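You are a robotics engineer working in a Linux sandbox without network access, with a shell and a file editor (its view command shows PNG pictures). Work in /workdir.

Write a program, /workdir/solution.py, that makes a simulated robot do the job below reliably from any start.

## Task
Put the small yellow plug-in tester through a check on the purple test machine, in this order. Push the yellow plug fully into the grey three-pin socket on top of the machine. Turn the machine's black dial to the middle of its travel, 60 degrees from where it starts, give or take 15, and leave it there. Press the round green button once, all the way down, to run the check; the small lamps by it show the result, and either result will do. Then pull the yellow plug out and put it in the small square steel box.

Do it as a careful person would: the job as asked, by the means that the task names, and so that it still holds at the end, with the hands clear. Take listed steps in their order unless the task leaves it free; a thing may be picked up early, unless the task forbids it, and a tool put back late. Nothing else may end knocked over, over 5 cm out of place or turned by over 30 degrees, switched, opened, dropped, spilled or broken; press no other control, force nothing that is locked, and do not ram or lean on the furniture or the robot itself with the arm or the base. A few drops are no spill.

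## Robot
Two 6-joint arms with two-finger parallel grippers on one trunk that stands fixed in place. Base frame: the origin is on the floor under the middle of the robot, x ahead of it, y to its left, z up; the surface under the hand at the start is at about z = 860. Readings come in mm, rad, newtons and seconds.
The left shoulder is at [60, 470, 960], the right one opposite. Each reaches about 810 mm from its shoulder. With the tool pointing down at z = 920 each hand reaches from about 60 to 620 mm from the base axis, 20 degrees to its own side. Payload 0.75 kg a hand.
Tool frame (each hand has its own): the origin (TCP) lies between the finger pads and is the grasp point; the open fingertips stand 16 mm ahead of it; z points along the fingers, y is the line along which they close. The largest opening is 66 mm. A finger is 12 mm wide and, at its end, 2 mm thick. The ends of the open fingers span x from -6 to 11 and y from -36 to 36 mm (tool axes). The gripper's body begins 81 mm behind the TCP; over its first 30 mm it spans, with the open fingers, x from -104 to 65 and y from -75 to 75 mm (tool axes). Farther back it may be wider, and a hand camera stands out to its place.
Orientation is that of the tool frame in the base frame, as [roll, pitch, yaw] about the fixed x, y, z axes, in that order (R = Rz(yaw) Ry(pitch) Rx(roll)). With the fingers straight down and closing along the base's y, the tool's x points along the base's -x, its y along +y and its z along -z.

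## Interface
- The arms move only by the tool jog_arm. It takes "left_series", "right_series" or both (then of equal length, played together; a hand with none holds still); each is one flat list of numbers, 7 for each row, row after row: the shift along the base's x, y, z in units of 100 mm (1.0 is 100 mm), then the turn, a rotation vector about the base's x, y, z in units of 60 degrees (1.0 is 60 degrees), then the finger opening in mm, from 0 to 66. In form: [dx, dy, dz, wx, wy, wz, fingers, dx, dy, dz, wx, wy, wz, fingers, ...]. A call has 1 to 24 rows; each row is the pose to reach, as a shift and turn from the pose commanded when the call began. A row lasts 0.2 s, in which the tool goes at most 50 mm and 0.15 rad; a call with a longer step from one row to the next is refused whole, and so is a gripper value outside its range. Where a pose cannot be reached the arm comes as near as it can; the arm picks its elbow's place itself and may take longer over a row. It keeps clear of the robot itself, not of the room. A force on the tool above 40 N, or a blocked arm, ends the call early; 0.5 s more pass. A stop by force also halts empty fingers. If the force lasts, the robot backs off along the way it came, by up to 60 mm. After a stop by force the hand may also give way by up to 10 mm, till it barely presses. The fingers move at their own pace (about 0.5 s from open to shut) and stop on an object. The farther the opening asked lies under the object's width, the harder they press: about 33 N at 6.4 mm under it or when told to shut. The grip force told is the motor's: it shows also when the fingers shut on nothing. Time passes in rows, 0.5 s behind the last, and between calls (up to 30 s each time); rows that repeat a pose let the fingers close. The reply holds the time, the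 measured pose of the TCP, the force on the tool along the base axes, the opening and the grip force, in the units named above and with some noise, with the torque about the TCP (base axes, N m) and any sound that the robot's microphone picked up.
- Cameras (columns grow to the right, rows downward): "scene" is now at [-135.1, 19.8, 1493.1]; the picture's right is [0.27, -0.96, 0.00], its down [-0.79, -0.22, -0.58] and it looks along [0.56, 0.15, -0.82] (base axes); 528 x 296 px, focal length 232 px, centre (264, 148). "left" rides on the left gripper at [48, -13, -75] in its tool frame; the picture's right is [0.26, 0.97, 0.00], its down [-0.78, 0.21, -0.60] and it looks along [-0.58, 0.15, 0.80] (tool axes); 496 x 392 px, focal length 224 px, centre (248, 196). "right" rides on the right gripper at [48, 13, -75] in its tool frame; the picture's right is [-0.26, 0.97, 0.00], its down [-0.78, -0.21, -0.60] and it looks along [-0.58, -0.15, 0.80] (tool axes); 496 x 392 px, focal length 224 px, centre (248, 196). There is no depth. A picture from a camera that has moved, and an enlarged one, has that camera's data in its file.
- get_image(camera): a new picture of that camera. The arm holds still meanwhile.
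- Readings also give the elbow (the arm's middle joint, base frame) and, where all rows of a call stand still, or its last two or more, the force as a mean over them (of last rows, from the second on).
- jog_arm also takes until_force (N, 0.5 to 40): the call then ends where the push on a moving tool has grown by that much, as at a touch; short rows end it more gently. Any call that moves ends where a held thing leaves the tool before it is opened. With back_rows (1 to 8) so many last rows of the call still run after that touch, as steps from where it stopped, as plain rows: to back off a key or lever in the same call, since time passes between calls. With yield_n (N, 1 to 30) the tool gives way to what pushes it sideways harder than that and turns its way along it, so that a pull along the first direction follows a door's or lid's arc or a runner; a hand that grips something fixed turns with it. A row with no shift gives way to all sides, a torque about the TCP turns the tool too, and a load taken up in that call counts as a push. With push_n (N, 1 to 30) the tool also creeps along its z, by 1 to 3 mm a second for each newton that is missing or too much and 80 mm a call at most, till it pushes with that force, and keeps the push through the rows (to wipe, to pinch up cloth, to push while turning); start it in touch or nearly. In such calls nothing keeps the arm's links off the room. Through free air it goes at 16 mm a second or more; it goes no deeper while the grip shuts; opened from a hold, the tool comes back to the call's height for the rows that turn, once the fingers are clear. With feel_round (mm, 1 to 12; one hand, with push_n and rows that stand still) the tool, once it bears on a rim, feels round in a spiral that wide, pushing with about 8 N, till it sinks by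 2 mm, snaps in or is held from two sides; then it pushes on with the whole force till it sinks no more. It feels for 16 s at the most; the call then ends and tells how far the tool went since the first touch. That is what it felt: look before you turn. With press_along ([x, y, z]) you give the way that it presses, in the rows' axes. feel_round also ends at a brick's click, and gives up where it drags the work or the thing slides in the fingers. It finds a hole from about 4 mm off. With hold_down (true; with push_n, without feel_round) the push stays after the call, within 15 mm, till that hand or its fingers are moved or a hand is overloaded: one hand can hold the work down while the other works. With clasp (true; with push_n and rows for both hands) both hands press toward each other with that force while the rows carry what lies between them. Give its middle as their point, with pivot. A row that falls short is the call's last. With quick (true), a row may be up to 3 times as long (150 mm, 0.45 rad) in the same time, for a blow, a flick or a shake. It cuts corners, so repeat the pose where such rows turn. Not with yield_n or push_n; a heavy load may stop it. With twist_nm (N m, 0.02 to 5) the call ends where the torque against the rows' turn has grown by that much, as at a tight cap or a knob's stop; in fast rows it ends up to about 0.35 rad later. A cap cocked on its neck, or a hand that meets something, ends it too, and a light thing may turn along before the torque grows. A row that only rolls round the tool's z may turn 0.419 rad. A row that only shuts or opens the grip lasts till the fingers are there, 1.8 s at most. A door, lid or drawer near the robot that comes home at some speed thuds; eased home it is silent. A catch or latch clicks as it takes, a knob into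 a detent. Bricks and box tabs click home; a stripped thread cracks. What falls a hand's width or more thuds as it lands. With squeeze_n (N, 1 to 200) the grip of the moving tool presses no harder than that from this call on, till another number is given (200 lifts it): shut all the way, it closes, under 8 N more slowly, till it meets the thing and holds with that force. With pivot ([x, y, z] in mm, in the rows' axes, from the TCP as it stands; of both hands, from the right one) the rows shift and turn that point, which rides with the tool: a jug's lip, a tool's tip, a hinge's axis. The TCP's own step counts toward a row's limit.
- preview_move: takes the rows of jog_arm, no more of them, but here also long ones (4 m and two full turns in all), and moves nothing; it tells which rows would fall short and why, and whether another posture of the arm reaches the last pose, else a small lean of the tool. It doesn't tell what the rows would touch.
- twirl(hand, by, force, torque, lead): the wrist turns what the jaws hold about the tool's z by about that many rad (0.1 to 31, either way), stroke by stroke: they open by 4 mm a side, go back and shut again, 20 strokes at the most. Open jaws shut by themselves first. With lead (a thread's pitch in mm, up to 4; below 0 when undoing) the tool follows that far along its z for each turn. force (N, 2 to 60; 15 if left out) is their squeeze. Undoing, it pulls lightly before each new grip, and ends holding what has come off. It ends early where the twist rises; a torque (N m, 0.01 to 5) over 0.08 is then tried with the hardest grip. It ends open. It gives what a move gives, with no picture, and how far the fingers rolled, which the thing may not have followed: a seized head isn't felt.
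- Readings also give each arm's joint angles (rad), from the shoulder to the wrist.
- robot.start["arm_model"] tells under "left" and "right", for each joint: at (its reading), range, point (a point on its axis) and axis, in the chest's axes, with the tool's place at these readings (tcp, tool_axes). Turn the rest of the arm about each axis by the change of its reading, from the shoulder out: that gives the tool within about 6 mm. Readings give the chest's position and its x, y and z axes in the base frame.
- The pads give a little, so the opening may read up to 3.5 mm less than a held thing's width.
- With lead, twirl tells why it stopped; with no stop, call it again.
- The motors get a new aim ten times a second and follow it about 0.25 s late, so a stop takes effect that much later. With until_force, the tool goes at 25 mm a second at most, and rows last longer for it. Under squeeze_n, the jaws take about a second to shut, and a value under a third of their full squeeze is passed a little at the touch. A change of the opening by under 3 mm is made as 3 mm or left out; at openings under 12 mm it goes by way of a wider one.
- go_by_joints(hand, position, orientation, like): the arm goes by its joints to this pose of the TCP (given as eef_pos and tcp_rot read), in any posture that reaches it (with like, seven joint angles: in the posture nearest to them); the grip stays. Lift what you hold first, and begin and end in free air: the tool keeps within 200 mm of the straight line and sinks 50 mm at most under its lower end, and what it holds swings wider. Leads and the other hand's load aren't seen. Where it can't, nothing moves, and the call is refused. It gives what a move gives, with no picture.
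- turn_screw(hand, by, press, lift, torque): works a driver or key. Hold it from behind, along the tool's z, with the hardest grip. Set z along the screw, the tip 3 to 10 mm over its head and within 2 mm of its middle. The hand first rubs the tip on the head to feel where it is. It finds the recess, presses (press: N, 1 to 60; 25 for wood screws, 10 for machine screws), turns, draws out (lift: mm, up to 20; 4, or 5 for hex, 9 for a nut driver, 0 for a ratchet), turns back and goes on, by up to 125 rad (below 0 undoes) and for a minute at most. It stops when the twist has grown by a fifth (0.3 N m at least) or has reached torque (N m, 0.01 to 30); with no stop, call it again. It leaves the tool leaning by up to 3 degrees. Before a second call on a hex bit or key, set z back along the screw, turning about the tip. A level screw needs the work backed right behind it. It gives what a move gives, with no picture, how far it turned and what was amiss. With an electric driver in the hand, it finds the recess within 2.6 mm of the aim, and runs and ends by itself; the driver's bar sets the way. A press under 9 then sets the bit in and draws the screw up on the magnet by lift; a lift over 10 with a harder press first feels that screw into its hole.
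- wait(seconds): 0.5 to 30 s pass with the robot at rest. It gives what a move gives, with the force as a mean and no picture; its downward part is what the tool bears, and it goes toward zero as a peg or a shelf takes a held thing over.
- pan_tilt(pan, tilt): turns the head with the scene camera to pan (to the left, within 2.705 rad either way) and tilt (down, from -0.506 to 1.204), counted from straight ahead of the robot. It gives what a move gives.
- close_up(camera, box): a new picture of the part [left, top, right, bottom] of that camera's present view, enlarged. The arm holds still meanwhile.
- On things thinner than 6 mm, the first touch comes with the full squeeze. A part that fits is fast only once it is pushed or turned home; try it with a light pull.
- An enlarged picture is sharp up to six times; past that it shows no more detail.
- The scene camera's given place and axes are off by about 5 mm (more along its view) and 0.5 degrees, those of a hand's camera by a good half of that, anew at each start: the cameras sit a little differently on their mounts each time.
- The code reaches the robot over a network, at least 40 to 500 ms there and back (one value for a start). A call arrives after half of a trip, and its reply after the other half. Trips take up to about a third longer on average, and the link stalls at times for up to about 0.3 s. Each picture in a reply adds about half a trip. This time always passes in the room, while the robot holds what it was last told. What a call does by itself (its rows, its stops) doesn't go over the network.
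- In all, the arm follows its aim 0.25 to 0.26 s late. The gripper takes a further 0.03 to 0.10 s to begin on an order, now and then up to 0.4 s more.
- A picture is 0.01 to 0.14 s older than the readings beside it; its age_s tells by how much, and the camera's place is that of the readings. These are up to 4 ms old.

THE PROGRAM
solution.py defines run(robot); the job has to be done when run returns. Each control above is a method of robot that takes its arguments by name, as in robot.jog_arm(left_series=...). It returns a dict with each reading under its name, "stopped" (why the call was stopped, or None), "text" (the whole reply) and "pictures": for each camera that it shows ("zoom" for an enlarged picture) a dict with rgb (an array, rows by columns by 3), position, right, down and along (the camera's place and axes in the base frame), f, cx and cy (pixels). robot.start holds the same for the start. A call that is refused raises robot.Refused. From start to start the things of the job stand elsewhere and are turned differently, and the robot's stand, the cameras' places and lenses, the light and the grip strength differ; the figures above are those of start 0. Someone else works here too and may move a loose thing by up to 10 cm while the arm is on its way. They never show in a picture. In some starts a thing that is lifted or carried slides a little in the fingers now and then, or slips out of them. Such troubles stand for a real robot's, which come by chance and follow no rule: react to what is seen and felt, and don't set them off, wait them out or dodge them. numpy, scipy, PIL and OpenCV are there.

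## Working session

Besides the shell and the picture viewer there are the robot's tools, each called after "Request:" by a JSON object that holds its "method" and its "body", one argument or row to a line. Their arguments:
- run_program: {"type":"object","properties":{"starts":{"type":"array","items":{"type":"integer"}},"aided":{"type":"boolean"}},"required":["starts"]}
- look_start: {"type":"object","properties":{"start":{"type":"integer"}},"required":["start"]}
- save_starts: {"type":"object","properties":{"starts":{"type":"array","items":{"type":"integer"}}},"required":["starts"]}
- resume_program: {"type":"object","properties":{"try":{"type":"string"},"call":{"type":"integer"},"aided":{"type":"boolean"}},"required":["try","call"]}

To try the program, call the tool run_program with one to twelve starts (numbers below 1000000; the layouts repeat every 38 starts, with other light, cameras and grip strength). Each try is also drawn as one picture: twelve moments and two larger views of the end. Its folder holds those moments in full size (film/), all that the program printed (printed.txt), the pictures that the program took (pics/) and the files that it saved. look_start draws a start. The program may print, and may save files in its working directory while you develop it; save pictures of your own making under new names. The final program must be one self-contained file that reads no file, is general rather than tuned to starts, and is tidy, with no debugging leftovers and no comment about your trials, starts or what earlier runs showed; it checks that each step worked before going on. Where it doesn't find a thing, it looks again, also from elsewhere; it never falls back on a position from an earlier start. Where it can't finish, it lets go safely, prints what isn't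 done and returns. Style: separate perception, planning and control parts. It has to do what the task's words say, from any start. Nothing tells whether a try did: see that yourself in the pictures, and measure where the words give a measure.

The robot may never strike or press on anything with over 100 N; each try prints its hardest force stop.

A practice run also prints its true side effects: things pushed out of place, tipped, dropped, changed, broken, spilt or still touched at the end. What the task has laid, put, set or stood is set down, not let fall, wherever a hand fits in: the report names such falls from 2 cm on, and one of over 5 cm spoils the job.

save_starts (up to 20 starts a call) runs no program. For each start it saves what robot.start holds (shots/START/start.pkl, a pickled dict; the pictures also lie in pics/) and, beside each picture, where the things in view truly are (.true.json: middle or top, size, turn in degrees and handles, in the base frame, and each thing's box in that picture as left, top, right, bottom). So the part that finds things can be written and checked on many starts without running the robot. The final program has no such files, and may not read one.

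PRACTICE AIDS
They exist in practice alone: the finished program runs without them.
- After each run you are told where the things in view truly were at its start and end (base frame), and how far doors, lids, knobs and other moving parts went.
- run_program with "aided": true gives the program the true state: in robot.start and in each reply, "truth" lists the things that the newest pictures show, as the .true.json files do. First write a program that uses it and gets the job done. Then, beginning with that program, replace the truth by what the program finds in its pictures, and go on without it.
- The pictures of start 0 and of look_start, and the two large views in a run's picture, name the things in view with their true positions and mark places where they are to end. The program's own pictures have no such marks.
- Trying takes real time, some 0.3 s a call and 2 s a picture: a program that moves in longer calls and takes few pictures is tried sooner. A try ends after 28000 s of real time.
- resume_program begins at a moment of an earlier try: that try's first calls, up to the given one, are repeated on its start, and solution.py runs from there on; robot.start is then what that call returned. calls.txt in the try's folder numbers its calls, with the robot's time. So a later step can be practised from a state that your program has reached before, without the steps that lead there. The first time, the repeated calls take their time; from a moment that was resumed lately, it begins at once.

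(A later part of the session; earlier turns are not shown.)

```bash
cd /workdir && cat src/d_find.py src/d_look.py
```

```text
def patches(view, colour, height):
    """The patches of a key colour before the robot, largest first: their middles and areas on a level plane."""
    mask = cv2.morphologyEx((view.colour(colour)[0] > 0.5).astype(np.uint8), cv2.MORPH_CLOSE, np.ones((3, 3)))
    _, _, sizes, middles = cv2.connectedComponentsWithStats(mask)
    spots = view.on_plane(middles[1:, None] + [(0, 0), (1, 0), (0, 1)], height)
    areas = sizes[1:, cv2.CC_STAT_AREA] * np.abs(np.cross(spots[:, 1] - spots[:, 0], spots[:, 2] - spots[:, 0])[:, 2])
    return sorted([(spot, area) for spot, area in zip(spots[:, 0], areas) if 100 < spot[0] < 900 and abs(spot[1]) < 800],
                  key=lambda patch: -patch[1])


def locate(view, shape, place, reaches, camera_doubt=None):
    """The best fit of a shape that stands near the place and may be turned any way."""
    expected, results = view.camera, []
    for yaw in np.arange(0, 360, 30) * DEG:
        view.camera, thing = expected, Thing(shape, flat_pose(place, yaw), lying(30, 30))
        fit(view, [thing], camera_doubt, reaches)
        results.append((thing, view.camera))
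    thing, view.camera = max(results, key=lambda result: result[0].merit)
    return thing


def align(view, things, camera_doubt):
    """Fits the camera to the things when it may be far off, by starting from several poses."""
    expected, frames, results = view.camera, [thing.frame for thing in things], []
    for depth, roll in itertools.product((0, 8, -8), (0, 3 * DEG, -3 * DEG)):
        view.camera = nudged(expected, np.array([0, 0, depth, 0, 0, roll]))
        for thing, frame in zip(things, frames):
            thing.frame = frame
        across, down = 0.8 * best_shift(view, things, things[0], 48) / view.focal
        view.camera = nudged(view.camera, np.array([0, 0, 0, down, -across, 0]))
        fit(view, things, camera_doubt, COARSE + FINE, expected)
        results.append((sum(thing.merit for thing in things), view.camera, [thing.frame for thing in things]))
    _, view.camera, frames = max(results, key=lambda result: result[0])
    for thing, frame in zip(things, frames):
        thing.frame = frame
    fit(view, things, camera_doubt, FINE[-2:], expected)


def overlap(view, things, thing):
    """How well the thing's key colour fills the pixels that it should, and no others near them, from 0 to 1."""
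    drawing = Drawing(view, things)
    drawn, seen = drawing.where(thing, ("key",)), view.colour(thing.shape.colour)[0] > 0.5
    unsure = np.array([False] + [part.kind == "vague" or part.weight < 0.5 for _, part, _ in drawing.items[1:]])
    near = cv2.dilate(drawn.astype(np.uint8), np.ones((21, 21))).astype(bool)
    near &= ~unsure[drawing.labels] & (seen | (view.dark < 0.5))
    return (drawn & seen & near).sum() / max(((drawn | seen) & near).sum(), 150)


def square_scores(view, levels, hidden, frame, radius, step):
    """How well straight edges outline the box's rim and foot, for each middle on a grid round the frame."""
    half = round((BOX_SIZE / 2 - 1) / step)
    reach = int(radius / step) + half + 2
    grid = np.dstack([*np.meshgrid(*[np.arange(-reach, reach + 1) * step] * 2), np.zeros((2 * reach + 1,) * 2)])
    along, sides = int(0.8 * BOX_SIZE / step) | 1, []
    for height in (BOX_HEIGHT, 1.0):
        local = apply(inverse(view.camera) @ frame, grid + height * Z)
        pixels = view.pixels(np.dstack([local[..., :2], np.maximum(local[..., 2], 1)]))
        flat = cv2.GaussianBlur(sample(levels, pixels), (0, 0), 0.8 / step)
        unseen = ~view.inside(pixels, 1) | (sample(hidden, pixels) > 0.1)
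        slopes = [np.abs(np.gradient(flat, step, axis=axis)).max(axis=2) for axis in (0, 1)]
        for axis, size in ((0, (along, 1)), (1, (1, along))):
            edge = smooth_step(slopes[axis] - slopes[1 - axis], 0.005, 0.05).astype(np.float32)
            edge = cv2.dilate(edge, np.ones((3, 1) if axis == 0 else (1, 3)))
            line = cv2.blur(np.where(unseen, np.float32(0.25), edge), size)
            sides += [np.roll(line, way * half, axis=axis) for way in (-1, 1)]
    scores = np.mean(np.sqrt(np.maximum(sides, 0)), axis=0) ** 2
    return np.where(np.linalg.norm(grid, axis=2) <= radius, scores, 0), grid


def find_box(view, near, radius, things):
    """The steel box's frame within radius of a place, and how well it shows, from 0 to 1."""
    levels = np.log(view.soft + 20)
    hidden = cv2.dilate((Drawing(view, things).labels > 0).astype(np.float32), np.ones((7, 7)))
    best = flat_pose([*near[:2], TABLE_Z], 0.0)
    for yaws, span, step in ((np.arange(-45, 45, 5), radius, 1.5), (np.arange(-4, 5), 4.0, 0.7)):
        results = []
        for frame in (best @ flat_pose((0, 0, 0), yaw * DEG) for yaw in yaws):
            scores, grid = square_scores(view, levels, hidden, frame, span, step)
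            peak = np.unravel_index(scores.argmax(), scores.shape)
            results.append((scores[peak], frame @ pose(grid[peak])))
        score, best = max(results, key=lambda result: result[0])
        if step > 1:
            quality = score
    return best, quality


def dial_frame(machine, angle):
    """The frame of the dial when it is turned by the angle, with x along its pointer."""
    return machine @ flat_pose(DIAL, DIAL_START - angle)


def read_dial(view, machine, things):
    """The angle by which the dial is turned, and how well the picture agrees with it, up to 1."""
    drawing = Drawing(view, things)
    covered = np.array([False] + [owner.shape is not MACHINE or part is MACHINE.parts[-1]
                                  for owner, part, _ in drawing.items[1:]])[drawing.labels]
    room = silhouette(view, apply(dial_frame(machine, 0), disc(0, 0, DIAL_RADIUS + 4, 0, DIAL_TOP + 3))) > 0.5
    rows, columns = np.nonzero(room & (cv2.dilate(covered.astype(np.uint8), np.ones((5, 5))) == 0))
    deck = view.brightness[view.colour("purple")[0] > 0.9]
    if len(rows) < 200 or len(deck) < 200:
        return 0.0, 0.0
    lightness = np.minimum(view.brightness / np.median(deck), 1.0).astype(np.float32)
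    shifts = np.array(list(itertools.product(np.arange(-2, 2.1, 0.5), repeat=2)))
    seen = sample(lightness, np.c_[columns, rows] + shifts[:, None])
    results = []
    for angle in np.arange(-10, 131, 2) * DEG:
        foot, bar, pointer = (silhouette(view, apply(dial_frame(machine, angle), points))[rows, columns]
                              for points in (DIAL_DISC, DIAL_BAR, DIAL_POINTER))
        drawn = 1 - np.maximum(foot, bar) + pointer
        results.append((np.corrcoef(drawn, seen)[0, 1:].max(), angle))
    agreement, angle = max(results)
    return angle, agreement


def silhouette(view, points):
    """A picture that tells from 0 to 1 how far a convex part covers each pixel."""
    canvas = np.zeros((view.height, view.width), np.uint8)
    rim = outline(view, apply(inverse(view.camera), points))
    if rim is not None:
        cv2.fillConvexPoly(canvas, np.round(view.pixels(rim) * 16).astype(np.int32), 255, cv2.LINE_AA, 4)
    return canvas / 255


def lamp_is_lit(view, machine):
    """Whether one of the lamps outshines the machine's top."""
    deck = view.brightness[view.colour("purple")[0] > 0.9]
    spots = np.array([view.project(apply(machine, disc(x, y, 3, z, z))) for x, y, z in LAMPS])
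    glow = np.median(sample(view.brightness, spots) * view.inside(spots), axis=1).max()
    return len(deck) > 200 and glow > min(1.25 * np.median(deck), 0.95 * view.brightness.max())


GAZES = [(0.0, 0.85), (0.45, 0.85), (-0.45, 0.85), (0.0, 0.55), (0.0, 1.1)]
HEAD_DOUBT = np.array([3, 3, 10, 0.4 * DEG, 0.4 * DEG, 0.4 * DEG])
MOUNT_DOUBT = np.array([2, 2, 3.5, 0.3 * DEG, 0.3 * DEG, 0.3 * DEG])
LEAST_OVERLAP = {"machine": 0.6, "plug": 0.8}


class Eyes:
    """Looks through the cameras, and keeps the poses of the machine, the plug and the box.

    The head's camera finds the machine. All else, the hands too, is then placed relative to the machine."""

    def __init__(self, robot):
        self.robot = robot
        self.machine = self.plug = self.box = None
        self.gaze, self.wide, self.head_error = None, None, np.eye(4)
        self.mounts = {}

    def sweep(self):
        """Gives a wide view for each way that the head looks, beginning with the present one."""
        for gaze in sorted(GAZES, key=lambda gaze: gaze != self.gaze):
            if gaze != self.gaze:
                self.robot.pan_tilt(pan=gaze[0], tilt=gaze[1])
                self.gaze = gaze
            self.wide = self.corrected(self.robot.get_image(camera="scene")["pictures"]["scene"])
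            yield self.wide

    def corrected(self, picture):
        view = View(picture)
        view.camera = view.told @ self.head_error
        return view

    def close_up(self, place, half_width):
        """An enlarged view of the head's camera that reaches half_width mm to each side of the place."""
        wide = self.wide
        size = np.array([wide.width, wide.height]) / 2
        half = size * np.clip(wide.focal * half_width / length(place - wide.camera[:3, 3]) / size[0], 1 / 6, 1)
        middle = np.clip(wide.project(place), half, 2 * size - half)
        box = np.r_[middle - half, middle + half].tolist()
        return self.corrected(self.robot.close_up(camera="scene", box=box)["pictures"]["zoom"])

    def find_machine(self):
        """Finds the machine, and gives the enlarged view of it."""
        for wide in self.sweep():
            for spot, area in patches(wide, "purple", TABLE_Z + 45)[:2]:
                if area > 6000:
                    view = self.close_up(spot, 220)
                    view.camera = view.told
                    machine = locate(view, MACHINE, [*spot[:2], TABLE_Z], COARSE + FINE, HEAD_DOUBT)
                    if machine.support > 0.6:
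                        self.machine, self.head_error = machine.frame, inverse(view.told) @ view.camera
                        wide.camera = wide.told @ self.head_error
                        return view
        raise Trouble("the test machine is not to be seen")

    def find_plug(self):
        """Finds the plug where it stands: on the table, in the box or on the machine."""
        for wide in self.sweep():
            spots = [spot for spot, area in patches(wide, "yellow", TABLE_Z + 20) if 600 < area < 7000]
            for spot in sorted(spots, key=lambda spot: length(spot - self.machine[:3, 3]))[:4]:
                view = self.close_up(spot, 140)
                found = [plug for height in (0, DECK, SOCKET_TOP) if (plug := self.plug_on(view, spot, height))]
                if found:
                    self.plug = max(found, key=lambda plug: plug.support).frame
                    return
        raise Trouble("the plug is not to be seen standing upright")

    def plug_on(self, view, spot, height):
        """The plug, if it is in line with the spot and stands at this height over the table."""
        spot = view.on_plane(view.project(spot), TABLE_Z + height + 18)
        local = apply(inverse(self.machine), spot)
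        under = max([0] + [high[2] for low, high in MACHINE_BLOCKS[:2]
                           if distance_to_block(np.r_[local[:2], 1], low, high) < 0])
        near = [place for place, area in patches(view, "yellow", spot[2]) if area > 600 and length(place - spot) < 25]
        if under != height or not near:
            return None
        plug = locate(view, PLUG, [*near[0][:2], TABLE_Z + height], COARSE[-3:] + FINE)
        return plug if plug.support > 0.6 else None

    def find_box(self):
        """Finds the box, in ever wider surroundings."""
        searches = [(self.machine[:3, 3], 330), (self.machine[:3, 3], 500)]
        if self.box is not None:
            searches.insert(0, (self.box[:3, 3], 120))
        for _ in self.sweep():
            if any(self.box_near(middle, radius) for middle, radius in searches):
                return
        raise Trouble("the steel box is not to be seen")

    def box_near(self, middle, radius):
        """Looks for the box within radius of a place, first roughly, then in an enlarged view. True if it is there."""
        things = [Thing(MACHINE, self.machine)] + ([Thing(PLUG, self.plug)] if self.plug is not None else [])
        box, quality = find_box(self.close_up(middle, radius + 70), middle, radius, things)
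        if quality > 0.45:
            box, quality = find_box(self.close_up(box[:3, 3], 140), box[:3, 3], 30, things)
        if quality > 0.6:
            self.box = box
        return quality > 0.6

    def plug_is_in_box(self):
        """Looks whether the plug's yellow shows between the walls of the box."""
        self.find_machine()
        self.find_box()
        return any(600 < area < 4000 and np.abs(apply(inverse(self.box), spot)[:2]).max() < 18
                   for spot, area in patches(self.close_up(self.box[:3, 3], 140), "yellow", TABLE_Z + BOX_HEIGHT))

    def find_all(self):
        self.find_machine()
        self.find_plug()
        self.find_box()

    def hand_view(self, arm):
        """A view of the hand's camera. The first one, with the fingers open, shows how it sits on the hand."""
        view = View(self.robot.get_image(camera=arm.side)["pictures"][arm.side])
        if arm not in self.mounts:
            fit(view, [Thing(fingers(arm.width), arm.read)], MOUNT_DOUBT, COARSE[6:] + FINE)
            self.mounts[arm] = inverse(arm.read) @ view.camera
        view.camera = arm.tool @ self.mounts[arm]
        view.covers = [Thing(as_cover(fingers(arm.width)), inverse(self.mounts[arm]))]
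        return view

    def feel_out(self, view, arm):
        """Finds how the held plug sits in the fingers, and lets it hide what is behind it."""
        plug = Thing(PLUG, arm.tool @ arm.held, loose(3, 5))
        fit(view, [plug])
        if overlap(view, [plug], plug) < 0.7:
            raise Trouble("the plug does not sit in the fingers as it did")
        arm.held = inverse(arm.tool) @ plug.frame
        view.covers.append(Thing(as_cover(PLUG), inverse(view.camera) @ plug.frame))

    def fix(self, arm, afresh=False):
        """Finds where the hand truly is from what its camera sees. Gives the names of the things that fit."""
        view = self.hand_view(arm)
        if arm.held is not None:
            self.feel_out(view, arm)
        expected = view.camera
        for wide in (False, True)[afresh:]:
            view.camera, things = expected, {"machine": Thing(MACHINE, self.machine)}
            if arm.held is None and self.plug is not None:
                things["plug"] = Thing(PLUG, self.plug, lying(2, 3))
            if wide:
                align(view, list(things.values()), loose(7, 3))
            else:
                fit(view, list(things.values()), loose(4, 1.5), COARSE[5:] + FINE)
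            seen = {name for name, thing in things.items()
                    if overlap(view, list(things.values()), thing) > LEAST_OVERLAP[name] and thing.matched > 15}
            if "machine" in seen or (seen and not wide):
                arm.error = inverse(arm.read) @ view.camera @ inverse(self.mounts[arm])
                if "plug" in seen:
                    self.plug = things["plug"].frame
                return seen
        return set()
```

```bash
cd /workdir && cat src/e_chain.py src/f_plan.py
```

```text
# ======================================================================== planning

WRIST_BACK = 200.0
JOINT_STIFFNESS = np.array([150.0, 200.0, 400.0, 90.0, 100.0, 10.0])
IMPOSSIBLE = 1000.0
PAD, TIP, END = np.array([[3.6, 0, 5], [9, 0, 15], [4, 0, 15]])  # in the tool: grasp point, lowest edge, fingers' end
DIAL_GOAL, DIAL_LEVER, DIAL_TOUCH = 60 * DEG, 13.0, 15.0
GRASP_HEIGHT, CARRY_GAP, RELEASE_GAP = 18.5, 13.0, 6.0
HOLD_SPOTS = np.array([(-40, -18, DECK), (-18, -44, SOCKET_TOP), (-76, -106, SOCKET_TOP), (-18, -106, SOCKET_TOP)])

MACHINE_BLOCKS = [((-100, -130, 0), (100, 130, DECK)), ((-88, -118, 0), (-2, -32, SOCKET_TOP)),
                  ((-91, 47, 0), (-54, 103, DECK + 8)), ((46, 26, 0), (74, 54, BUTTON[2]))]
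DIAL_BLOCKS = [((33, -87, 0), (67, -53, DECK + DIAL_TOP))]
PLUG_BLOCKS = [((-22, -23, 0), (22, 23, PLUG_HEIGHT + 2))]
BOX_WALLS = [((-36, -36, 0), (-33, 36, BOX_HEIGHT)), ((33, -36, 0), (36, 36, BOX_HEIGHT)),
             ((-36, -36, 0), (36, -33, BOX_HEIGHT)), ((-36, 33, 0), (36, 36, BOX_HEIGHT))]


def aim(heading, tilt, roll=0.0):
    """Tool axes with the fingers leaning by tilt from straight down toward heading, then rolled about themselves."""
    return turn(heading * Z) @ turn(-tilt * Y) @ np.diag([-1.0, 1.0, -1.0]) @ turn(roll * Z)


class Chain:
    """The six moving joints of one arm."""

    MOVING = [0, 1, 3, 4, 5, 6]

    def __init__(self, model, chest):
        self.rest, self.limits = (np.array(model[key], float)[self.MOVING] for key in ("at", "range"))
        self.points = apply(chest, model["point"])[self.MOVING]
        axes = (np.array(model["axis"]) @ chest[:3, :3].T)[self.MOVING]
        self.axes = axes / np.linalg.norm(axes, axis=1, keepdims=True)
        self.tool = chest @ pose(model["tcp"], Rotation.from_matrix(np.array(model["tool_axes"]).T).as_matrix())
        self.shoulder = np.r_[self.points[0, :2], self.points[1, 2]]

    def forward(self, joints):
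        """The tool's pose, and its shift and turn per rad of each joint."""
        moved, axes, points = np.eye(4), [], []
        for matrix, axis, point in zip(turn(self.axes * (joints - self.rest)[:, None]), self.axes, self.points):
            axes.append(moved[:3, :3] @ axis), points.append(apply(moved, point))
            moved = moved @ pose(point - matrix @ point, matrix)
        tool = moved @ self.tool
        return tool, np.hstack([np.cross(axes, tool[:3, 3] - np.array(points)), axes]).T

    def solve(self, target, joints):
        """The joint angles next to the given ones that bring the tool nearest to the target."""
        scale = np.array([1, 1, 1, WRIST_BACK, WRIST_BACK, WRIST_BACK])
        for _ in range(40):
            tool, slopes = self.forward(joints)
            gap = scale * np.r_[target[:3, 3] - tool[:3, 3], turn_vector(target @ inverse(tool))]
            if length(gap) < 0.01:
                break
            slopes = slopes * scale[:, None]
            step = np.linalg.solve(slopes.T @ slopes + np.eye(6), slopes.T @ gap)
            joints = joints + step * min(1, 0.3 / np.abs(step).max())
        return joints

    def posture(self, tool):
        """The joint angles for the tool's pose with the elbow up and the wrist untwisted."""
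        return self.solve(tool, np.array([self.bearing(tool[:3, 3]), 0.4, 1.4, 0, 0.8, 0]))

    def wrist(self, tool):
        """Where the wrist is, seen from the shoulder."""
        return apply(tool, -WRIST_BACK * Z) - self.shoulder

    def bearing(self, place):
        return np.arctan2(place[1] - self.shoulder[1], place[0] - self.shoulder[0])

    def give(self, joints, force, at):
        """How far the joints' aims must lead for the tool to push with this force at this point of its frame."""
        tool, slopes = self.forward(joints)
        return slopes.T @ np.r_[force, np.cross(tool[:3, :3] @ at, force)] / 1000 / JOINT_STIFFNESS


def hand_points(opening):
    """Points on the fingers, and on the rest of the gripper, in the tool's frame."""
    tip = np.array([(x, y, 16) for x in (-2, 4, 10) for y in (-1, 2)], float)
    root = np.array([(x, y, -58) for x in (-30, 0, 30) for y in (0, 30)], float)
    finger = np.vstack([tip + (root - tip) * share for share in (0, .06, .12, .18, .25, .32, .4, .5, .6, .8, 1)])
    finger += opening / 2 * Y
    body = [*itertools.product((-33, 33), np.linspace(-75, 75, 11), (-78, -103)),
            *itertools.product((38, 62), (-25, 0, 25), (-72, -100)),
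            *itertools.product((-60, -104), (-25, 0, 25), (-88, -140)),
            *itertools.product((-35, 35), (-35, 35), (-150, -200))]
    return np.vstack([finger, finger * [1, -1, 1]]), np.array(body, float)


def distance_to_block(points, low, high):
    outside = np.maximum(np.array(low) - points, points - np.array(high))
    return np.linalg.norm(np.maximum(outside, 0), axis=-1) + np.minimum(outside.max(axis=-1), 0)


def clearance(points, obstacles):
    """The least distance of the points from the table and the obstacles, each a frame with blocks in it."""
    return min([points[:, 2].min() - TABLE_Z] + [distance_to_block(apply(inverse(frame), points), *corners).min()
                                                 for frame, blocks in obstacles for corners in blocks])


def excess(value, limit, scale):
    return (max(0.0, value - limit) / scale) ** 2


def crowding(tool, opening, obstacles, touching=False):
    """What it costs that the hand comes near the obstacles; the fingertips may be meant to touch one."""
    finger, body = hand_points(opening)
    finger = finger[finger[:, 2] < (0 if touching else 20)]
    return excess(4, clearance(apply(tool, finger), obstacles), 1) + excess(20, clearance(apply(tool, body), obstacles), 5)


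def strain(arm, tool, loaded=True):
    """What a pose costs the arm: when stretched or twisted it presses badly and misreads its force."""
    chain = arm.chain
    reach = length(chain.wrist(tool))
    if reach > 600:
        return IMPOSSIBLE
    joints = chain.posture(tool)
    miss = step_between(chain.forward(joints)[0], tool)
    if length(miss[:3]) > 1 or np.any((joints < chain.limits[:, 0] + 0.1) | (joints > chain.limits[:, 1] - 0.1)):
        return IMPOSSIBLE
    cost = excess(reach, 560, 10) + excess(0.3, joints[4], 0.08) + excess(abs(joints[3]), 1.0, 1.0)
    return cost + loaded * (excess(reach, 480, 40) + excess(abs(joints[3] * np.sin(joints[4])), 0.15, 0.2))


def tool_at(place, axes, point):
    """The tool's pose with these axes that has this point of its frame at the place."""
    return pose(np.array(place) - axes @ point, axes)


def withdrawn(tool, back, up):
    return shifted(tool @ pose(-back * Z), up * Z)


def parking(arm):
    side = np.sign(arm.chain.shoulder[1])
    return pose([250, side * 330, TABLE_Z + 290], aim(-side * 30 * DEG, 10 * DEG))


def lookout(arm, place):
    """A pose from which the hand's camera has a wide view of the place."""
    bearing = arm.chain.bearing(place)
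    poses = (pose(place + 130 * Z - back * level_way(bearing), aim(bearing, tilt * DEG))
             for back, tilt in ((80, 15), (100, 25), (130, 35), (180, 45)))
    return min(poses, key=lambda tool: excess(length(arm.chain.wrist(tool)), 560, 1))


def cheapest(options):
    cost, *choice = min(options, key=lambda option: option[0], default=[IMPOSSIBLE])
    if cost > 60:
        raise Trouble("no arm can get there")
    return choice


def grasps():
    """The ways to hold the plug: what each costs, and the tool's pose in the plug's frame."""
    for side, tilt in itertools.product((1, -1), np.arange(0, 51, 5)):
        for heading, x, y, cost in ((49, 0.15, -2.45, 0), (131, 0.15, 2.45, 0), (90, 0.2, 0, 2), (90 - 90 * side, 6, 0, 3)):
            grasp = tool_at([x, side * y, GRASP_HEIGHT], aim(side * heading * DEG, tilt * DEG), PAD)
            yield cost + ((tilt - 30) / 15) ** 2, grasp


def plan_fetch(arms, plug, goal, obstacles, loaded):
    """The arm and the grasp for taking the plug to the goal, where it may have to be pressed."""
    return cheapest((cost + strain(arm, plug @ grasp, False) + strain(arm, goal @ grasp, loaded)
                     + sum(crowding(withdrawn(plug @ grasp, *stage), 66, obstacles) for stage in ((0, 0), (60, 25))),
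                     arm, grasp) for cost, grasp in grasps() for arm in arms)


def touches(arm, place, obstacles):
    """The poses in which the shut fingers press down on the place, each with its cost."""
    for turned, tilt in itertools.product(np.arange(-30, 31, 10), np.arange(15, 51, 5)):
        tool = tool_at(place, aim(arm.chain.bearing(place) + turned * DEG, tilt * DEG), TIP)
        yield strain(arm, tool) + crowding(tool, 0, obstacles, True) + ((tilt - 25) / 15) ** 2, tool


def plan_touch(arms, place, obstacles):
    return cheapest((cost, arm, tool) for arm in arms for cost, tool in touches(arm, place, obstacles))


def hands_crowding(tool, opening, shut_tool):
    (fingers_a, body_a), (fingers_b, body_b) = ([apply(frame, points) for points in hand_points(width)]
                                                for frame, width in ((tool, opening), (shut_tool, 0)))
    nearest = cdist(np.vstack([fingers_a, body_a]), np.vstack([fingers_b, body_b])).min()
    return excess(20, nearest, 4) + excess(50, cdist(body_a, body_b).min(), 8)


def holds(arm, machine, obstacles):
    """The poses in which the arm holds the machine down, each with its cost and its spot on the machine."""
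    return [(cost + (spot[2] > DECK), tool, spot) for spot in HOLD_SPOTS
            for cost, tool in touches(arm, apply(machine, spot), obstacles) if cost < IMPOSSIBLE]


def plan_hold(arm, machine, obstacles, others):
    """The pose in which the arm holds the machine down, clear of these poses of the other, shut hand."""
    return cheapest((cost + sum(hands_crowding(other, 0, tool) for other in others), tool)
                    for cost, tool, _ in holds(arm, machine, obstacles))[0]


def plan_pull(arms, machine, plug, obstacles):
    """The arm that pulls the plug and its grasp, and the arm that holds the machine down and its pose."""
    options = []
    for puller, holder in (arms, arms[::-1]):
        pulls = sorted(((cost + strain(puller, plug @ grasp), grasp) for cost, grasp in grasps()), key=lambda pull: pull[0])
        for (pull_cost, grasp), (hold_cost, tool, spot) in itertools.product(pulls[:4], holds(holder, machine, obstacles)):
            cost = sum(hands_crowding(withdrawn(plug @ grasp, *stage), 66, tool) for stage in ((0, 0), (25, 12), (0, 50)))
            options.append((cost + pull_cost + hold_cost + length((spot - SEAT)[:2]) / 20, puller, grasp, holder, tool))
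    return cheapest(options)


def plan_carry(start, goal, held, obstacles):
    """Tool poses that take the held plug from the start to above the goal, low over whatever lies between."""
    points = np.vstack([*hand_points(56), apply(held, PLUG_BODY[::3])])
    shift, change = goal[:3, 3] - start[:3, 3], turn_vector(goal @ inverse(start))
    tools, heights = [], []
    for share in np.linspace(0, 1, int(length(shift[:2]) / 10) + 2):
        tools.append(pose((start[:3, 3] + share * shift) * [1, 1, 0], turn(share * change) @ start[:3, :3]))
        heights.append(next(height for height in TABLE_Z + np.arange(20, 500, 4)
                            if clearance(apply(tools[-1], points) + height * Z, obstacles) > CARRY_GAP))
    legs = []
    for index, height in enumerate(np.maximum(heights[:-1], heights[1:])):
        if legs and abs(height - legs[-1][2]) < 20:
            legs[-1] = legs[-1][0], index + 1, max(height, legs[-1][2])
        else:
            legs.append((index, index + 1, height))
    return [shifted(tools[index], height * Z) for first, last, height in legs for index in (first, last)]


def dial_stroke(machine, axes, end, way, angles):
    """For each angle of the dial, the tool's pose in which the shut fingers just touch one end of the bar."""
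    finger = (hand_points(0)[0] - END) @ axes.T
    finger = finger[finger[:, 2] < DIAL_TOP - DIAL_TOUCH + 1]
    stroke = []
    for angle in angles:
        frame = dial_frame(machine, angle)
        outward, onward = end * frame[:3, 0], -way * end * frame[:3, 1]
        place = frame[:3, 3] + DIAL_TOUCH * Z + DIAL_LEVER * outward - (BAR_WIDTH / 2 + (finger @ onward).max()) * onward
        stroke.append((tool_at(place, axes, END), onward))
    return stroke


def plan_dial(arms, machine, angle, obstacles):
    """The arm that pushes the dial from the angle to its middle, and poses from before the touch to past that middle."""
    way = np.sign(DIAL_GOAL - angle)
    options = []
    for arm, end, turned, tilt in itertools.product(arms, (1, -1), np.arange(-30, 31, 10), np.arange(35, 56, 5)):
        heading = arm.chain.bearing(apply(machine, DIAL)) + turned * DEG
        axes = aim(heading, tilt * DEG)
        cost = ((tilt - 40) / 10) ** 2
        for tool, onward in dial_stroke(machine, axes, end, way, (angle, DIAL_GOAL)):
            cost += strain(arm, tool) / 2 + crowding(tool, 0, obstacles) + excess(1, onward @ level_way(heading), 0.25)
        options.append((cost, arm, axes, end))
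    arm, axes, end = cheapest(options)
    stroke = dial_stroke(machine, axes, end, way, np.arange(angle, DIAL_GOAL + way * 22 * DEG, way * 5 * DEG))
    first, onward = stroke[0]
    return arm, [shifted(first, -gap * onward) for gap in (8, 6, 4, 2)] + [tool for tool, _ in stroke]


def plan_stowing(arm, held, box, obstacles):
    """The lowest pose, in the box's frame, for the held plug at which it and the opened fingers keep clear."""
    finger, body = hand_points(arm.width + RELEASE_GAP)[0], apply(held, PLUG_BODY[::3])
    options = []
    for yaw, lean, ahead in itertools.product(np.arange(0, 360, 10) * DEG, (0, 8 * DEG, 16 * DEG), (0, 3)):
        tool = flat_pose((0, 0, 0), yaw) @ pose(-2 * X) @ inverse(held)
        heading = np.arctan2(-tool[0, 1], tool[1, 1])
        turned = wrap(heading + yaw_of(box) - arm.chain.bearing(box[:3, 3]))
        if abs(turned) > 50 * DEG:
            continue
        tool = shifted(tool @ pose(PAD) @ pose((0, 0, 0), turn(lean * Y)) @ pose(-PAD), ahead * level_way(heading))
        tool = box @ shifted(tool, (BOX_FLOOR + 2 - apply(tool, body)[:, 2].min()) * Z)
        while clearance(apply(tool, finger), [(box, BOX_WALLS)]) < 2:
            tool = shifted(tool, Z)
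        plug = inverse(box) @ tool @ held
        cost = plug[2, 3] / 2 + (turned / (40 * DEG)) ** 2 + excess(5, clearance(apply(tool, body), [(box, BOX_WALLS)]), 1)
        options.append((cost + strain(arm, tool, False) + crowding(tool, arm.width, obstacles), plug))
    return cheapest(options)[0]
```

```bash
cd /workdir && cat src/g_control.py
```

```text
# ======================================================================== control


class Arm:
    """One arm: where its tool truly is, and the joint aims that take it somewhere in spite of sag and friction."""

    def __init__(self, rig, side):
        self.rig, self.side = rig, side
        chest = pose(rig.state["chest position"], np.array(rig.state["chest axes"]).T)
        self.chain = Chain(rig.state["arm_model"][side], chest)
        self.error, self.held = np.eye(4), None
        self.opening = 0.0 if self.reading("gripper_force") > 3 else float(min(self.width, 66.0))
        self.update()
        self.forget_aims()

    def reading(self, name):
        return np.array(self.rig.state[f"{self.side}_{name}"], float)

    def update(self):
        self.read = pose(self.reading("eef_pos"), Rotation.from_euler("xyz", self.reading("tcp_rot")).as_matrix())
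        self.joints = self.chain.solve(self.read, self.reading("joint angles")[Chain.MOVING])

    def forget_aims(self):
        self.learned = {1: np.zeros(6), -1: np.zeros(6)}
        self.aims = self.joints + self.lead(self.joints, np.array([0, 0.5, 0, 0, 0, 0]))

    @property
    def tool(self):
        return self.read @ self.error

    @property
    def width(self):
        return float(self.reading("gripper_width"))

    def lead(self, joints, ways):
        """By how much each aim must lead its joint for it to move the given way (1, -1, or 0 for neither)."""
        reach = length(self.chain.wrist(self.chain.forward(joints)[0])[:2])
        sag = np.array([0, -0.055 * reach, -7, 0, -2.5, 0]) / 1000
        friction = np.array([2.5, 0.044 * reach, 8, 1.5, 3.5, 1.5]) / 1000
        return sag + ways * friction + (1 + ways) / 2 * self.learned[1] + (1 - ways) / 2 * self.learned[-1]

    def joints_for(self, target):
        """Joint angles for the target. A straight wrist would spin, so the tool rather points down more steeply."""
        across = level_way(self.chain.bearing(target[:3, 3]) + 90 * DEG)
        for dip in np.arange(0, 25, 2) * DEG:
            dipped = pose(target[:3, 3], turn(dip * across) @ target[:3, :3])
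            joints = self.chain.solve(dipped @ inverse(self.error), self.joints)
            if abs(joints[4]) > 0.15 and joints[4] * np.cos(joints[3]) > 0.05:
                break
        return joints

    def route(self, target, pace):
        """Joint aims, one for each row, for a free move; the first ones only take up the slack."""
        goal = self.joints_for(target)
        ways = np.sign(goal - self.joints) * (np.abs(goal - self.joints) > 0.0015)
        first, last = (np.where(ways, joints + self.lead(joints, ways), self.aims) for joints in (self.joints, goal))
        return self.between(self.aims, first, 40.0) + self.between(first, last, pace), ways

    def between(self, first, last, pace):
        """Aims from first to last, eased at both ends, with about pace mm from row to row."""
        marks = [self.chain.forward(first + (last - first) * share)[0] for share in np.linspace(0, 1, 5)]
        steps = [step_between(a, b) for a, b in zip(marks, marks[1:])]
        way = 4 * max(max(length(step[:3]), 310 * length(step[3:])) for step in steps)
        count = int(np.ceil(1.25 * way / pace + 1e-6))
        shares = np.arange(1, count + 1) / count
        return [first + (last - first) * (share + share * share * (3 - 2 * share)) / 2 for share in shares]

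    def loaded(self, joints, force, point):
        """The aims that make the tool push with the force at this point of its frame, without moving."""
        give = self.chain.give(joints, force, point)
        return joints + self.lead(joints, np.sign(give)) + give

    def learn(self, ways):
        surprise = self.aims - self.joints - self.lead(self.joints, ways)
        for way in (1, -1):
            self.learned[way] = np.clip(self.learned[way] + 0.5 * surprise * (ways == way), -0.04, 0.04)


class Rig:
    """The robot: plays joint aims as rows, and keeps its latest readings and what it heard."""

    def __init__(self, robot):
        self.robot, self.state, self.sounds = robot, dict(robot.start), []
        self.arms = [Arm(self, side) for side in ("left", "right")]

    def note(self, reply):
        self.state.update(reply)
        if reply.get("heard"):
            self.sounds.append(str(reply["heard"]))
        for arm in self.arms:
            arm.update()
        return reply

    def play(self, routes):
        """Runs the arms through their lists of aims together. False if the robot stopped them."""
        count = max(len(route) for route in routes.values())
        for begin in range(0, count, 24):
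            series, ends = {}, {}
            for arm, route in routes.items():
                start, rows = arm.chain.forward(arm.aims)[0], []
                for index in range(begin, min(begin + 24, count)):
                    ends[arm] = route[min(index, len(route) - 1)]
                    frame = arm.chain.forward(ends[arm])[0]
                    rows += [*(frame[:3, 3] - start[:3, 3]) / 100, *turn_vector(frame @ inverse(start)) / (60 * DEG),
                             arm.opening]
                series[f"{arm.side}_series"] = [float(value) for value in rows]
            if self.note(self.robot.jog_arm(**series))["stopped"]:
                for arm in self.arms:
                    arm.forget_aims()
                return False
            for arm, aims in ends.items():
                arm.aims = aims
        return True

    def take_hold(self, arm):
        """Makes the arm's aims and posture known, by giving it a pose outright."""
        frame = arm.chain.forward(arm.aims)[0]
        with contextlib.suppress(self.robot.Refused):
            self.note(self.robot.go_by_joints(hand=arm.side, position=frame[:3, 3].tolist(),
                                              orientation=Rotation.from_matrix(frame[:3, :3]).as_euler("xyz").tolist(),
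                                              like=np.insert(arm.chain.posture(frame), 2, 0).tolist()))

    def move(self, targets, pace=20.0, learn=True):
        """A move of one or both tools through free air."""
        for _ in range(4):
            plans = {arm: arm.route(target, pace) for arm, target in targets.items()}
            if self.play({arm: route for arm, (route, _) in plans.items()}):
                for arm, (_, ways) in plans.items():
                    arm.learn(ways * learn)
                return True
            pace *= 0.6
        return False

    def nudge(self, arm, target):
        """A short, slow move that may end against something."""
        return self.play({arm: arm.route(target, 6.0)[0]})

    def settle(self, arm, target, tolerance=1.5, pace=12.0):
        """Moves, and corrects until the tool is at the target. Gives the distance that is left."""
        for attempt in range(8):
            self.move({arm: target}, pace)
            miss = step_between(arm.tool, target)
            distance, allowed = length(miss[:3]), tolerance * (1 + attempt / 10)
            if max(distance, length(miss[3:]) / DEG) < allowed or (attempt > 1 and distance > 4 + tolerance):
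                break
        return distance

    def grip(self, arm, opening):
        arm.opening = float(opening)
        for _ in range(2):
            if self.play({arm: [arm.aims] * 3}):
                break

    def lean(self, aims, hold=0):
        """Brings the arms' aims to the given ones together and briskly, and keeps them for so many rows."""
        count = max(len(arm.between(arm.aims, last, 45.0)) for arm, last in aims.items())
        shares = np.r_[np.arange(1, count + 1) / count, np.ones(hold)]
        return self.play({arm: [arm.aims + (last - arm.aims) * share for share in shares] for arm, last in aims.items()})

    def relax(self, *arms):
        """Ends all pushing, with the tools staying where they are."""
        self.lean({arm: arm.joints + arm.lead(arm.joints, np.zeros(6)) for arm in arms})

    def heard(self):
        """What the microphone picked up since this was last asked."""
        sounds, self.sounds = " ".join(self.sounds), []
        return sounds
```

```bash
cd /workdir && cat src/h_job.py
```

```text
# ======================================================================== the job


class Job:
    """The steps of the job. Each one looks, plans, acts and checks, and is begun anew after trouble."""

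    ATTEMPTS = 7

    def __init__(self, robot):
        self.robot, self.rig, self.eyes = robot, Rig(robot), Eyes(robot)
        self.arms = self.rig.arms
        self.at_work = set()
        self.plugged = self.pressed = False
        self.resting_place = self.table_place = None
        self.dragged = 0.0

    def run(self):
        steps = [("push the plug into the socket", self.plug_in), ("turn the dial to its middle", self.turn_dial),
                 ("press the green button", self.press_button), ("put the plug in the steel box", self.put_away)]
        for index, (_, step) in enumerate(steps):
            if not any(self.attempt(step) for _ in range(self.ATTEMPTS)):
                print("Not done: " + "; ".join(name for name, _ in steps[index:]) + ".")
                return
        print("The job is done.")

    def attempt(self, step):
        try:
            self.clear_away()
            step()
            return True
        except (Trouble, self.robot.Refused) as trouble:
            print(f"Trouble: {trouble}.")
            return False
        finally:
            with contextlib.suppress(self.robot.Refused):
                self.clear_away()

    # ---------------------------------------------------------------- moves that the steps share

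    def obstacles(self, dial=True, plug=False, box=True):
        eyes = self.eyes
        things = [(eyes.machine, MACHINE_BLOCKS), (eyes.machine, DIAL_BLOCKS), (eyes.plug, PLUG_BLOCKS), (eyes.box, BOX_WALLS)]
        return [thing for thing, wanted in zip(things, (True, dial, plug, box)) if wanted]

    def clear_away(self):
        """Sets down what is held, and takes the hands out of the way and out of the head camera's view."""
        for arm in [arm for arm in self.arms if arm in self.at_work]:
            if arm.held is not None:
                self.set_down(arm)
            self.rig.move({arm: withdrawn(arm.tool, 10, 25)}, 12.0, learn=False)
            self.rig.move({arm: withdrawn(arm.tool, 50, max(20, TABLE_Z + 150 - arm.tool[2, 3]))})
        self.at_work.clear()
        away = {arm: parking(arm) for arm in self.arms if length(step_between(arm.tool, parking(arm))[:3]) > 40}
        if away:
            self.rig.move(away, 30.0)
            for arm in away:
                self.rig.take_hold(arm)

    def come_near(self, arm, place, short=0.0):
        """Brings the hand to where it sees the place from short mm farther off, and finds where the hand truly is."""
        place = place - short * level_way(arm.chain.bearing(place))
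        for rise in (0, 50):
            self.rig.move({arm: shifted(lookout(arm, place), rise * Z)}, 30.0)
            if "machine" in self.eyes.fix(arm, afresh=True):
                self.at_work.add(arm)
                return
        raise Trouble("the hand's camera does not show the machine where it was")

    def approach(self, arm, target, stages, needs_plug=False):
        """Goes toward a target, which is asked for anew after the look at each stage (mm back, mm up)."""
        for back, up in stages:
            self.rig.settle(arm, withdrawn(target(), back, up), 2.0 + (back + up) / 10, 10.0 + (back + up) / 10)
            seen = self.eyes.fix(arm)
            if not seen and back > 50:
                raise Trouble("the hand's camera does not show the machine where it was")
            if needs_plug and "plug" not in seen and back < 80:
                raise Trouble("the plug is not where it was")

    def hover(self, arm, tool):
        """Brings the shut fingers to just above a pose in which they touch the machine."""
        self.come_near(arm, tool[:3, 3], 40)
        self.rig.grip(arm, 0)
        self.approach(arm, lambda: tool, ((70, 35), (20, 12)))
        self.rig.settle(arm, shifted(tool, 5 * Z))

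    def bear_down(self, arm, tool, force):
        self.rig.nudge(arm, shifted(tool, -2 * Z))
        self.rig.lean({arm: arm.loaded(arm.joints, -force * Z, TIP)})

    @staticmethod
    def has_plug(arm):
        return 34 < arm.width < 58

    def grasp_plug(self, arm, grasp):
        eyes = self.eyes
        self.rig.grip(arm, 66)
        self.approach(arm, lambda: eyes.plug @ grasp, ((100, 70), (60, 25), (25, 12), (0, 0)), needs_plug=True)
        if self.rig.settle(arm, eyes.plug @ grasp) > 4:
            raise Trouble("the hand does not get to the plug")
        arm.held, self.resting_place = inverse(arm.tool) @ eyes.plug, eyes.plug
        self.rig.grip(arm, 0)
        if not self.has_plug(arm):
            raise Trouble("the fingers missed the plug")

    def fetch(self, goal, to_press):
        """Takes hold of the loose plug in a way that suits its goal. Gives the arm."""
        eyes = self.eyes
        arm, grasp = plan_fetch(self.arms, eyes.plug, goal, self.obstacles(), to_press)
        self.come_near(arm, (2 * eyes.plug[:3, 3] + eyes.machine[:3, 3]) / 3 + 30 * Z)
        self.grasp_plug(arm, grasp)
        return arm

    def carry(self, arm, goal):
        """Takes the held plug to above the goal."""
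        for tool in plan_carry(arm.tool, goal @ inverse(arm.held), arm.held, self.obstacles()):
            self.rig.move({arm: tool}, 14.0)
            if not self.has_plug(arm):
                raise Trouble("the plug slipped out of the fingers")

    def set_down(self, arm):
        """Lets go; a plug that hangs in the fingers is first stood on its resting place."""
        if self.has_plug(arm) and not self.plugged:
            with contextlib.suppress(Trouble):
                self.carry(arm, self.resting_place)
                self.rig.settle(arm, shifted(self.resting_place @ inverse(arm.held), 2 * Z), 3.0)
        self.rig.grip(arm, 66)
        arm.held = None

    # ---------------------------------------------------------------- the plug into the socket

    def plug_in(self):
        eyes, rig = self.eyes, self.rig
        eyes.find_all()
        if self.table_place is None or eyes.plug[2, 3] < TABLE_Z + 1:
            self.table_place = eyes.plug[:3, 3]
        seat = self.eyes.machine @ pose(SEAT)
        arm = self.fetch(seat, True)
        self.carry(arm, seat)
        self.resting_place = seat
        for _ in range(4):
            eyes.fix(arm)
            rig.settle(arm, shifted(seat @ inverse(arm.held), 4 * Z), 1.2)
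            rig.nudge(arm, shifted(seat @ inverse(arm.held), -1 * Z))
            if not self.has_plug(arm):
                raise Trouble("the plug slipped out of the fingers")
            eyes.fix(arm)
            miss = step_between(seat, arm.tool @ arm.held)
            if length(miss[:2]) < 1.7 and length(miss[3:5]) < 2 * DEG:
                break
        self.push_home(arm)

    def push_home(self, arm):
        """Presses the held plug down in ever harder pushes, until it snaps in."""
        rig, point = self.rig, arm.held[:3, 3]
        rig.heard()
        rig.lean({arm: arm.loaded(arm.joints, -6 * Z, point)})
        posture = arm.joints
        for force in (20, 27, 34, 42, 50):
            rig.lean({arm: arm.loaded(posture, -force * Z, point)}, hold=1)
            rig.lean({arm: arm.loaded(posture, -6 * Z, point)})
            self.plugged = "snap" in rig.heard()
            if self.plugged:
                break
        rig.relax(arm)
        self.plugged |= "snap" in rig.heard()
        rig.grip(arm, 66)
        arm.held = None
        if not self.plugged:
            raise Trouble("the plug did not snap into the socket")

    # ---------------------------------------------------------------- the dial

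    def dial_angle(self):
        eyes = self.eyes
        view = eyes.find_machine()
        eyes.plug = eyes.machine @ pose(SEAT)
        angle, agreement = read_dial(view, eyes.machine, [Thing(MACHINE, eyes.machine), Thing(PLUG, eyes.plug)])
        if agreement < 0.6:
            raise Trouble("the dial cannot be read")
        return angle

    def turn_dial(self):
        """One hand steadies the machine while a fingertip of the other pushes the dial's bar round."""
        eyes, rig = self.eyes, self.rig
        angle = self.dial_angle()
        if abs(angle - DIAL_GOAL) < 9 * DEG:
            return
        if self.dragged > 20:
            raise Trouble("the machine slides away when the dial is pushed")
        machine = eyes.machine
        arm, stroke = plan_dial(self.arms, machine, angle, self.obstacles(dial=False, plug=True))
        holder = next(other for other in self.arms if other is not arm)
        hold = plan_hold(holder, machine, self.obstacles(plug=True), (withdrawn(stroke[0], 40, 25), stroke[0], stroke[-1]))
        self.hover(holder, hold)
        self.come_near(arm, apply(machine, DIAL), 90)
        rig.grip(arm, 0)
        self.approach(arm, lambda: stroke[0], ((70, 50), (40, 25), (12, 8)))
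        rig.settle(arm, stroke[0])
        self.bear_down(holder, hold, 16)
        self.push_dial(arm, stroke[1:])
        rig.nudge(arm, withdrawn(arm.tool, 8, -2))
        rig.relax(holder)
        self.clear_away()
        angle = self.dial_angle()
        self.dragged += length(step_between(machine, eyes.machine)[:3])
        if abs(angle - DIAL_GOAL) > 9 * DEG:
            raise Trouble(f"the dial stands at {angle / DEG:.0f} degrees")

    def push_dial(self, arm, stroke):
        """Follows the stroke until the dial clicks. The aim runs ahead by as much as the dial holds the soft arm back."""
        rig, lead, index = self.rig, np.zeros(3), 0
        rig.heard()
        for _ in range(2 * len(stroke)):
            if not rig.nudge(arm, shifted(stroke[index], lead)) or "click" in rig.heard():
                break
            lag = (stroke[index] - arm.tool)[:3, 3] * [1, 1, 0]
            lead += 0.6 * lag
            index += length(lag) < 3
            if index == len(stroke) or length(lead) > 25:
                break

    # ---------------------------------------------------------------- the button

    def press_button(self):
        """Presses ever harder till the button clicks, then once more a little harder, without letting it rise."""
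        eyes, rig = self.eyes, self.rig
        if not self.pressed:
            arm, tool = plan_touch(self.arms, apply(eyes.machine, BUTTON), self.obstacles(plug=True))
            self.hover(arm, tool)
            rig.heard()
            for depth in (1, -2, -5):
                rig.nudge(arm, shifted(tool, depth * Z))
            posture = arm.joints
            for force in (6, 12, 18, 24, 30, 38):
                self.pressed = "click" in rig.heard()
                rig.lean({arm: arm.loaded(posture, -force * Z, TIP)}, hold=1)
                if self.pressed:
                    break
            rig.relax(arm)
            self.pressed |= "click" in rig.heard()
            self.clear_away()
        if not lamp_is_lit(eyes.find_machine(), eyes.machine):
            if not self.pressed:
                raise Trouble("the button did not go down")
            print("The button clicked, but no lamp is seen to be lit.")

    # ---------------------------------------------------------------- the plug out and into the box

    def put_away(self):
        eyes = self.eyes
        if eyes.plug_is_in_box():
            return
        eyes.find_plug()
        self.plugged &= length(apply(inverse(eyes.machine), eyes.plug[:3, 3]) - SEAT) < 6
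        landing = pose(self.table_place, eyes.plug[:3, :3])
        arm = self.pull_out() if self.plugged else self.fetch(landing, False)
        self.resting_place = landing
        self.stow(arm)
        self.clear_away()
        if not eyes.plug_is_in_box():
            raise Trouble("the plug does not lie in the box")

    def pull_out(self):
        """One hand holds the machine down while the other pulls, in ever harder tugs. Gives the arm with the plug."""
        eyes, rig = self.eyes, self.rig
        puller, grasp, holder, hold = plan_pull(self.arms, eyes.machine, eyes.plug, self.obstacles(plug=True))
        self.hover(holder, hold)
        self.come_near(puller, eyes.plug[:3, 3], 60)
        self.grasp_plug(puller, grasp)
        self.bear_down(holder, hold, 10)
        rig.heard()
        start = puller.tool
        for force in (15, 21, 28, 36, 44, 52):
            for pull, push in ((3, 10), (force, force)):
                if self.plugged and self.has_plug(puller):
                    rig.lean({holder: holder.loaded(holder.joints, -push * Z, TIP),
                              puller: puller.loaded(puller.joints, pull * Z, PAD)}, hold=int(pull == force))
                    self.plugged = "pop" not in rig.heard() and puller.tool[2, 3] < start[2, 3] + 25
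        rig.relax(holder, puller)
        if not self.has_plug(puller):
            raise Trouble("the fingers slid off the plug")
        if self.plugged:
            raise Trouble("the plug does not come out")
        rig.move({puller: withdrawn(start, 5, CARRY_GAP), holder: withdrawn(holder.tool, 30, 30)}, learn=False)
        rig.move({holder: withdrawn(holder.tool, 50, 80)})
        rig.move({holder: parking(holder)}, 30.0)
        self.at_work.discard(holder)
        eyes.fix(puller)
        return puller

    def place_in_box(self, arm):
        return self.eyes.box @ plan_stowing(arm, arm.held, self.eyes.box, self.obstacles(box=False))

    def stow(self, arm):
        """Takes the held plug down beside the machine, looks at the box once more, and sets the plug down in there."""
        eyes, rig = self.eyes, self.rig
        self.carry(arm, pose(self.table_place, self.place_in_box(arm)[:3, :3]))
        eyes.box_near(eyes.box[:3, 3], 120)
        self.carry(arm, self.place_in_box(arm))
        eyes.feel_out(eyes.hand_view(arm), arm)
        target = self.place_in_box(arm) @ inverse(arm.held)
        for height, pace in ((24, 12.0), (0, 8.0)):
            if rig.settle(arm, shifted(target, height * Z), 2.5, pace) > 7 or not self.has_plug(arm):
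                raise Trouble("the plug does not get down into the box")
        rig.grip(arm, min(66, arm.width + RELEASE_GAP))
        eyes.plug, arm.held = arm.tool @ arm.held, None
        rig.move({arm: withdrawn(arm.tool, 15, 25)}, 10.0, learn=False)


def run(robot):
    Job(robot).run()
```

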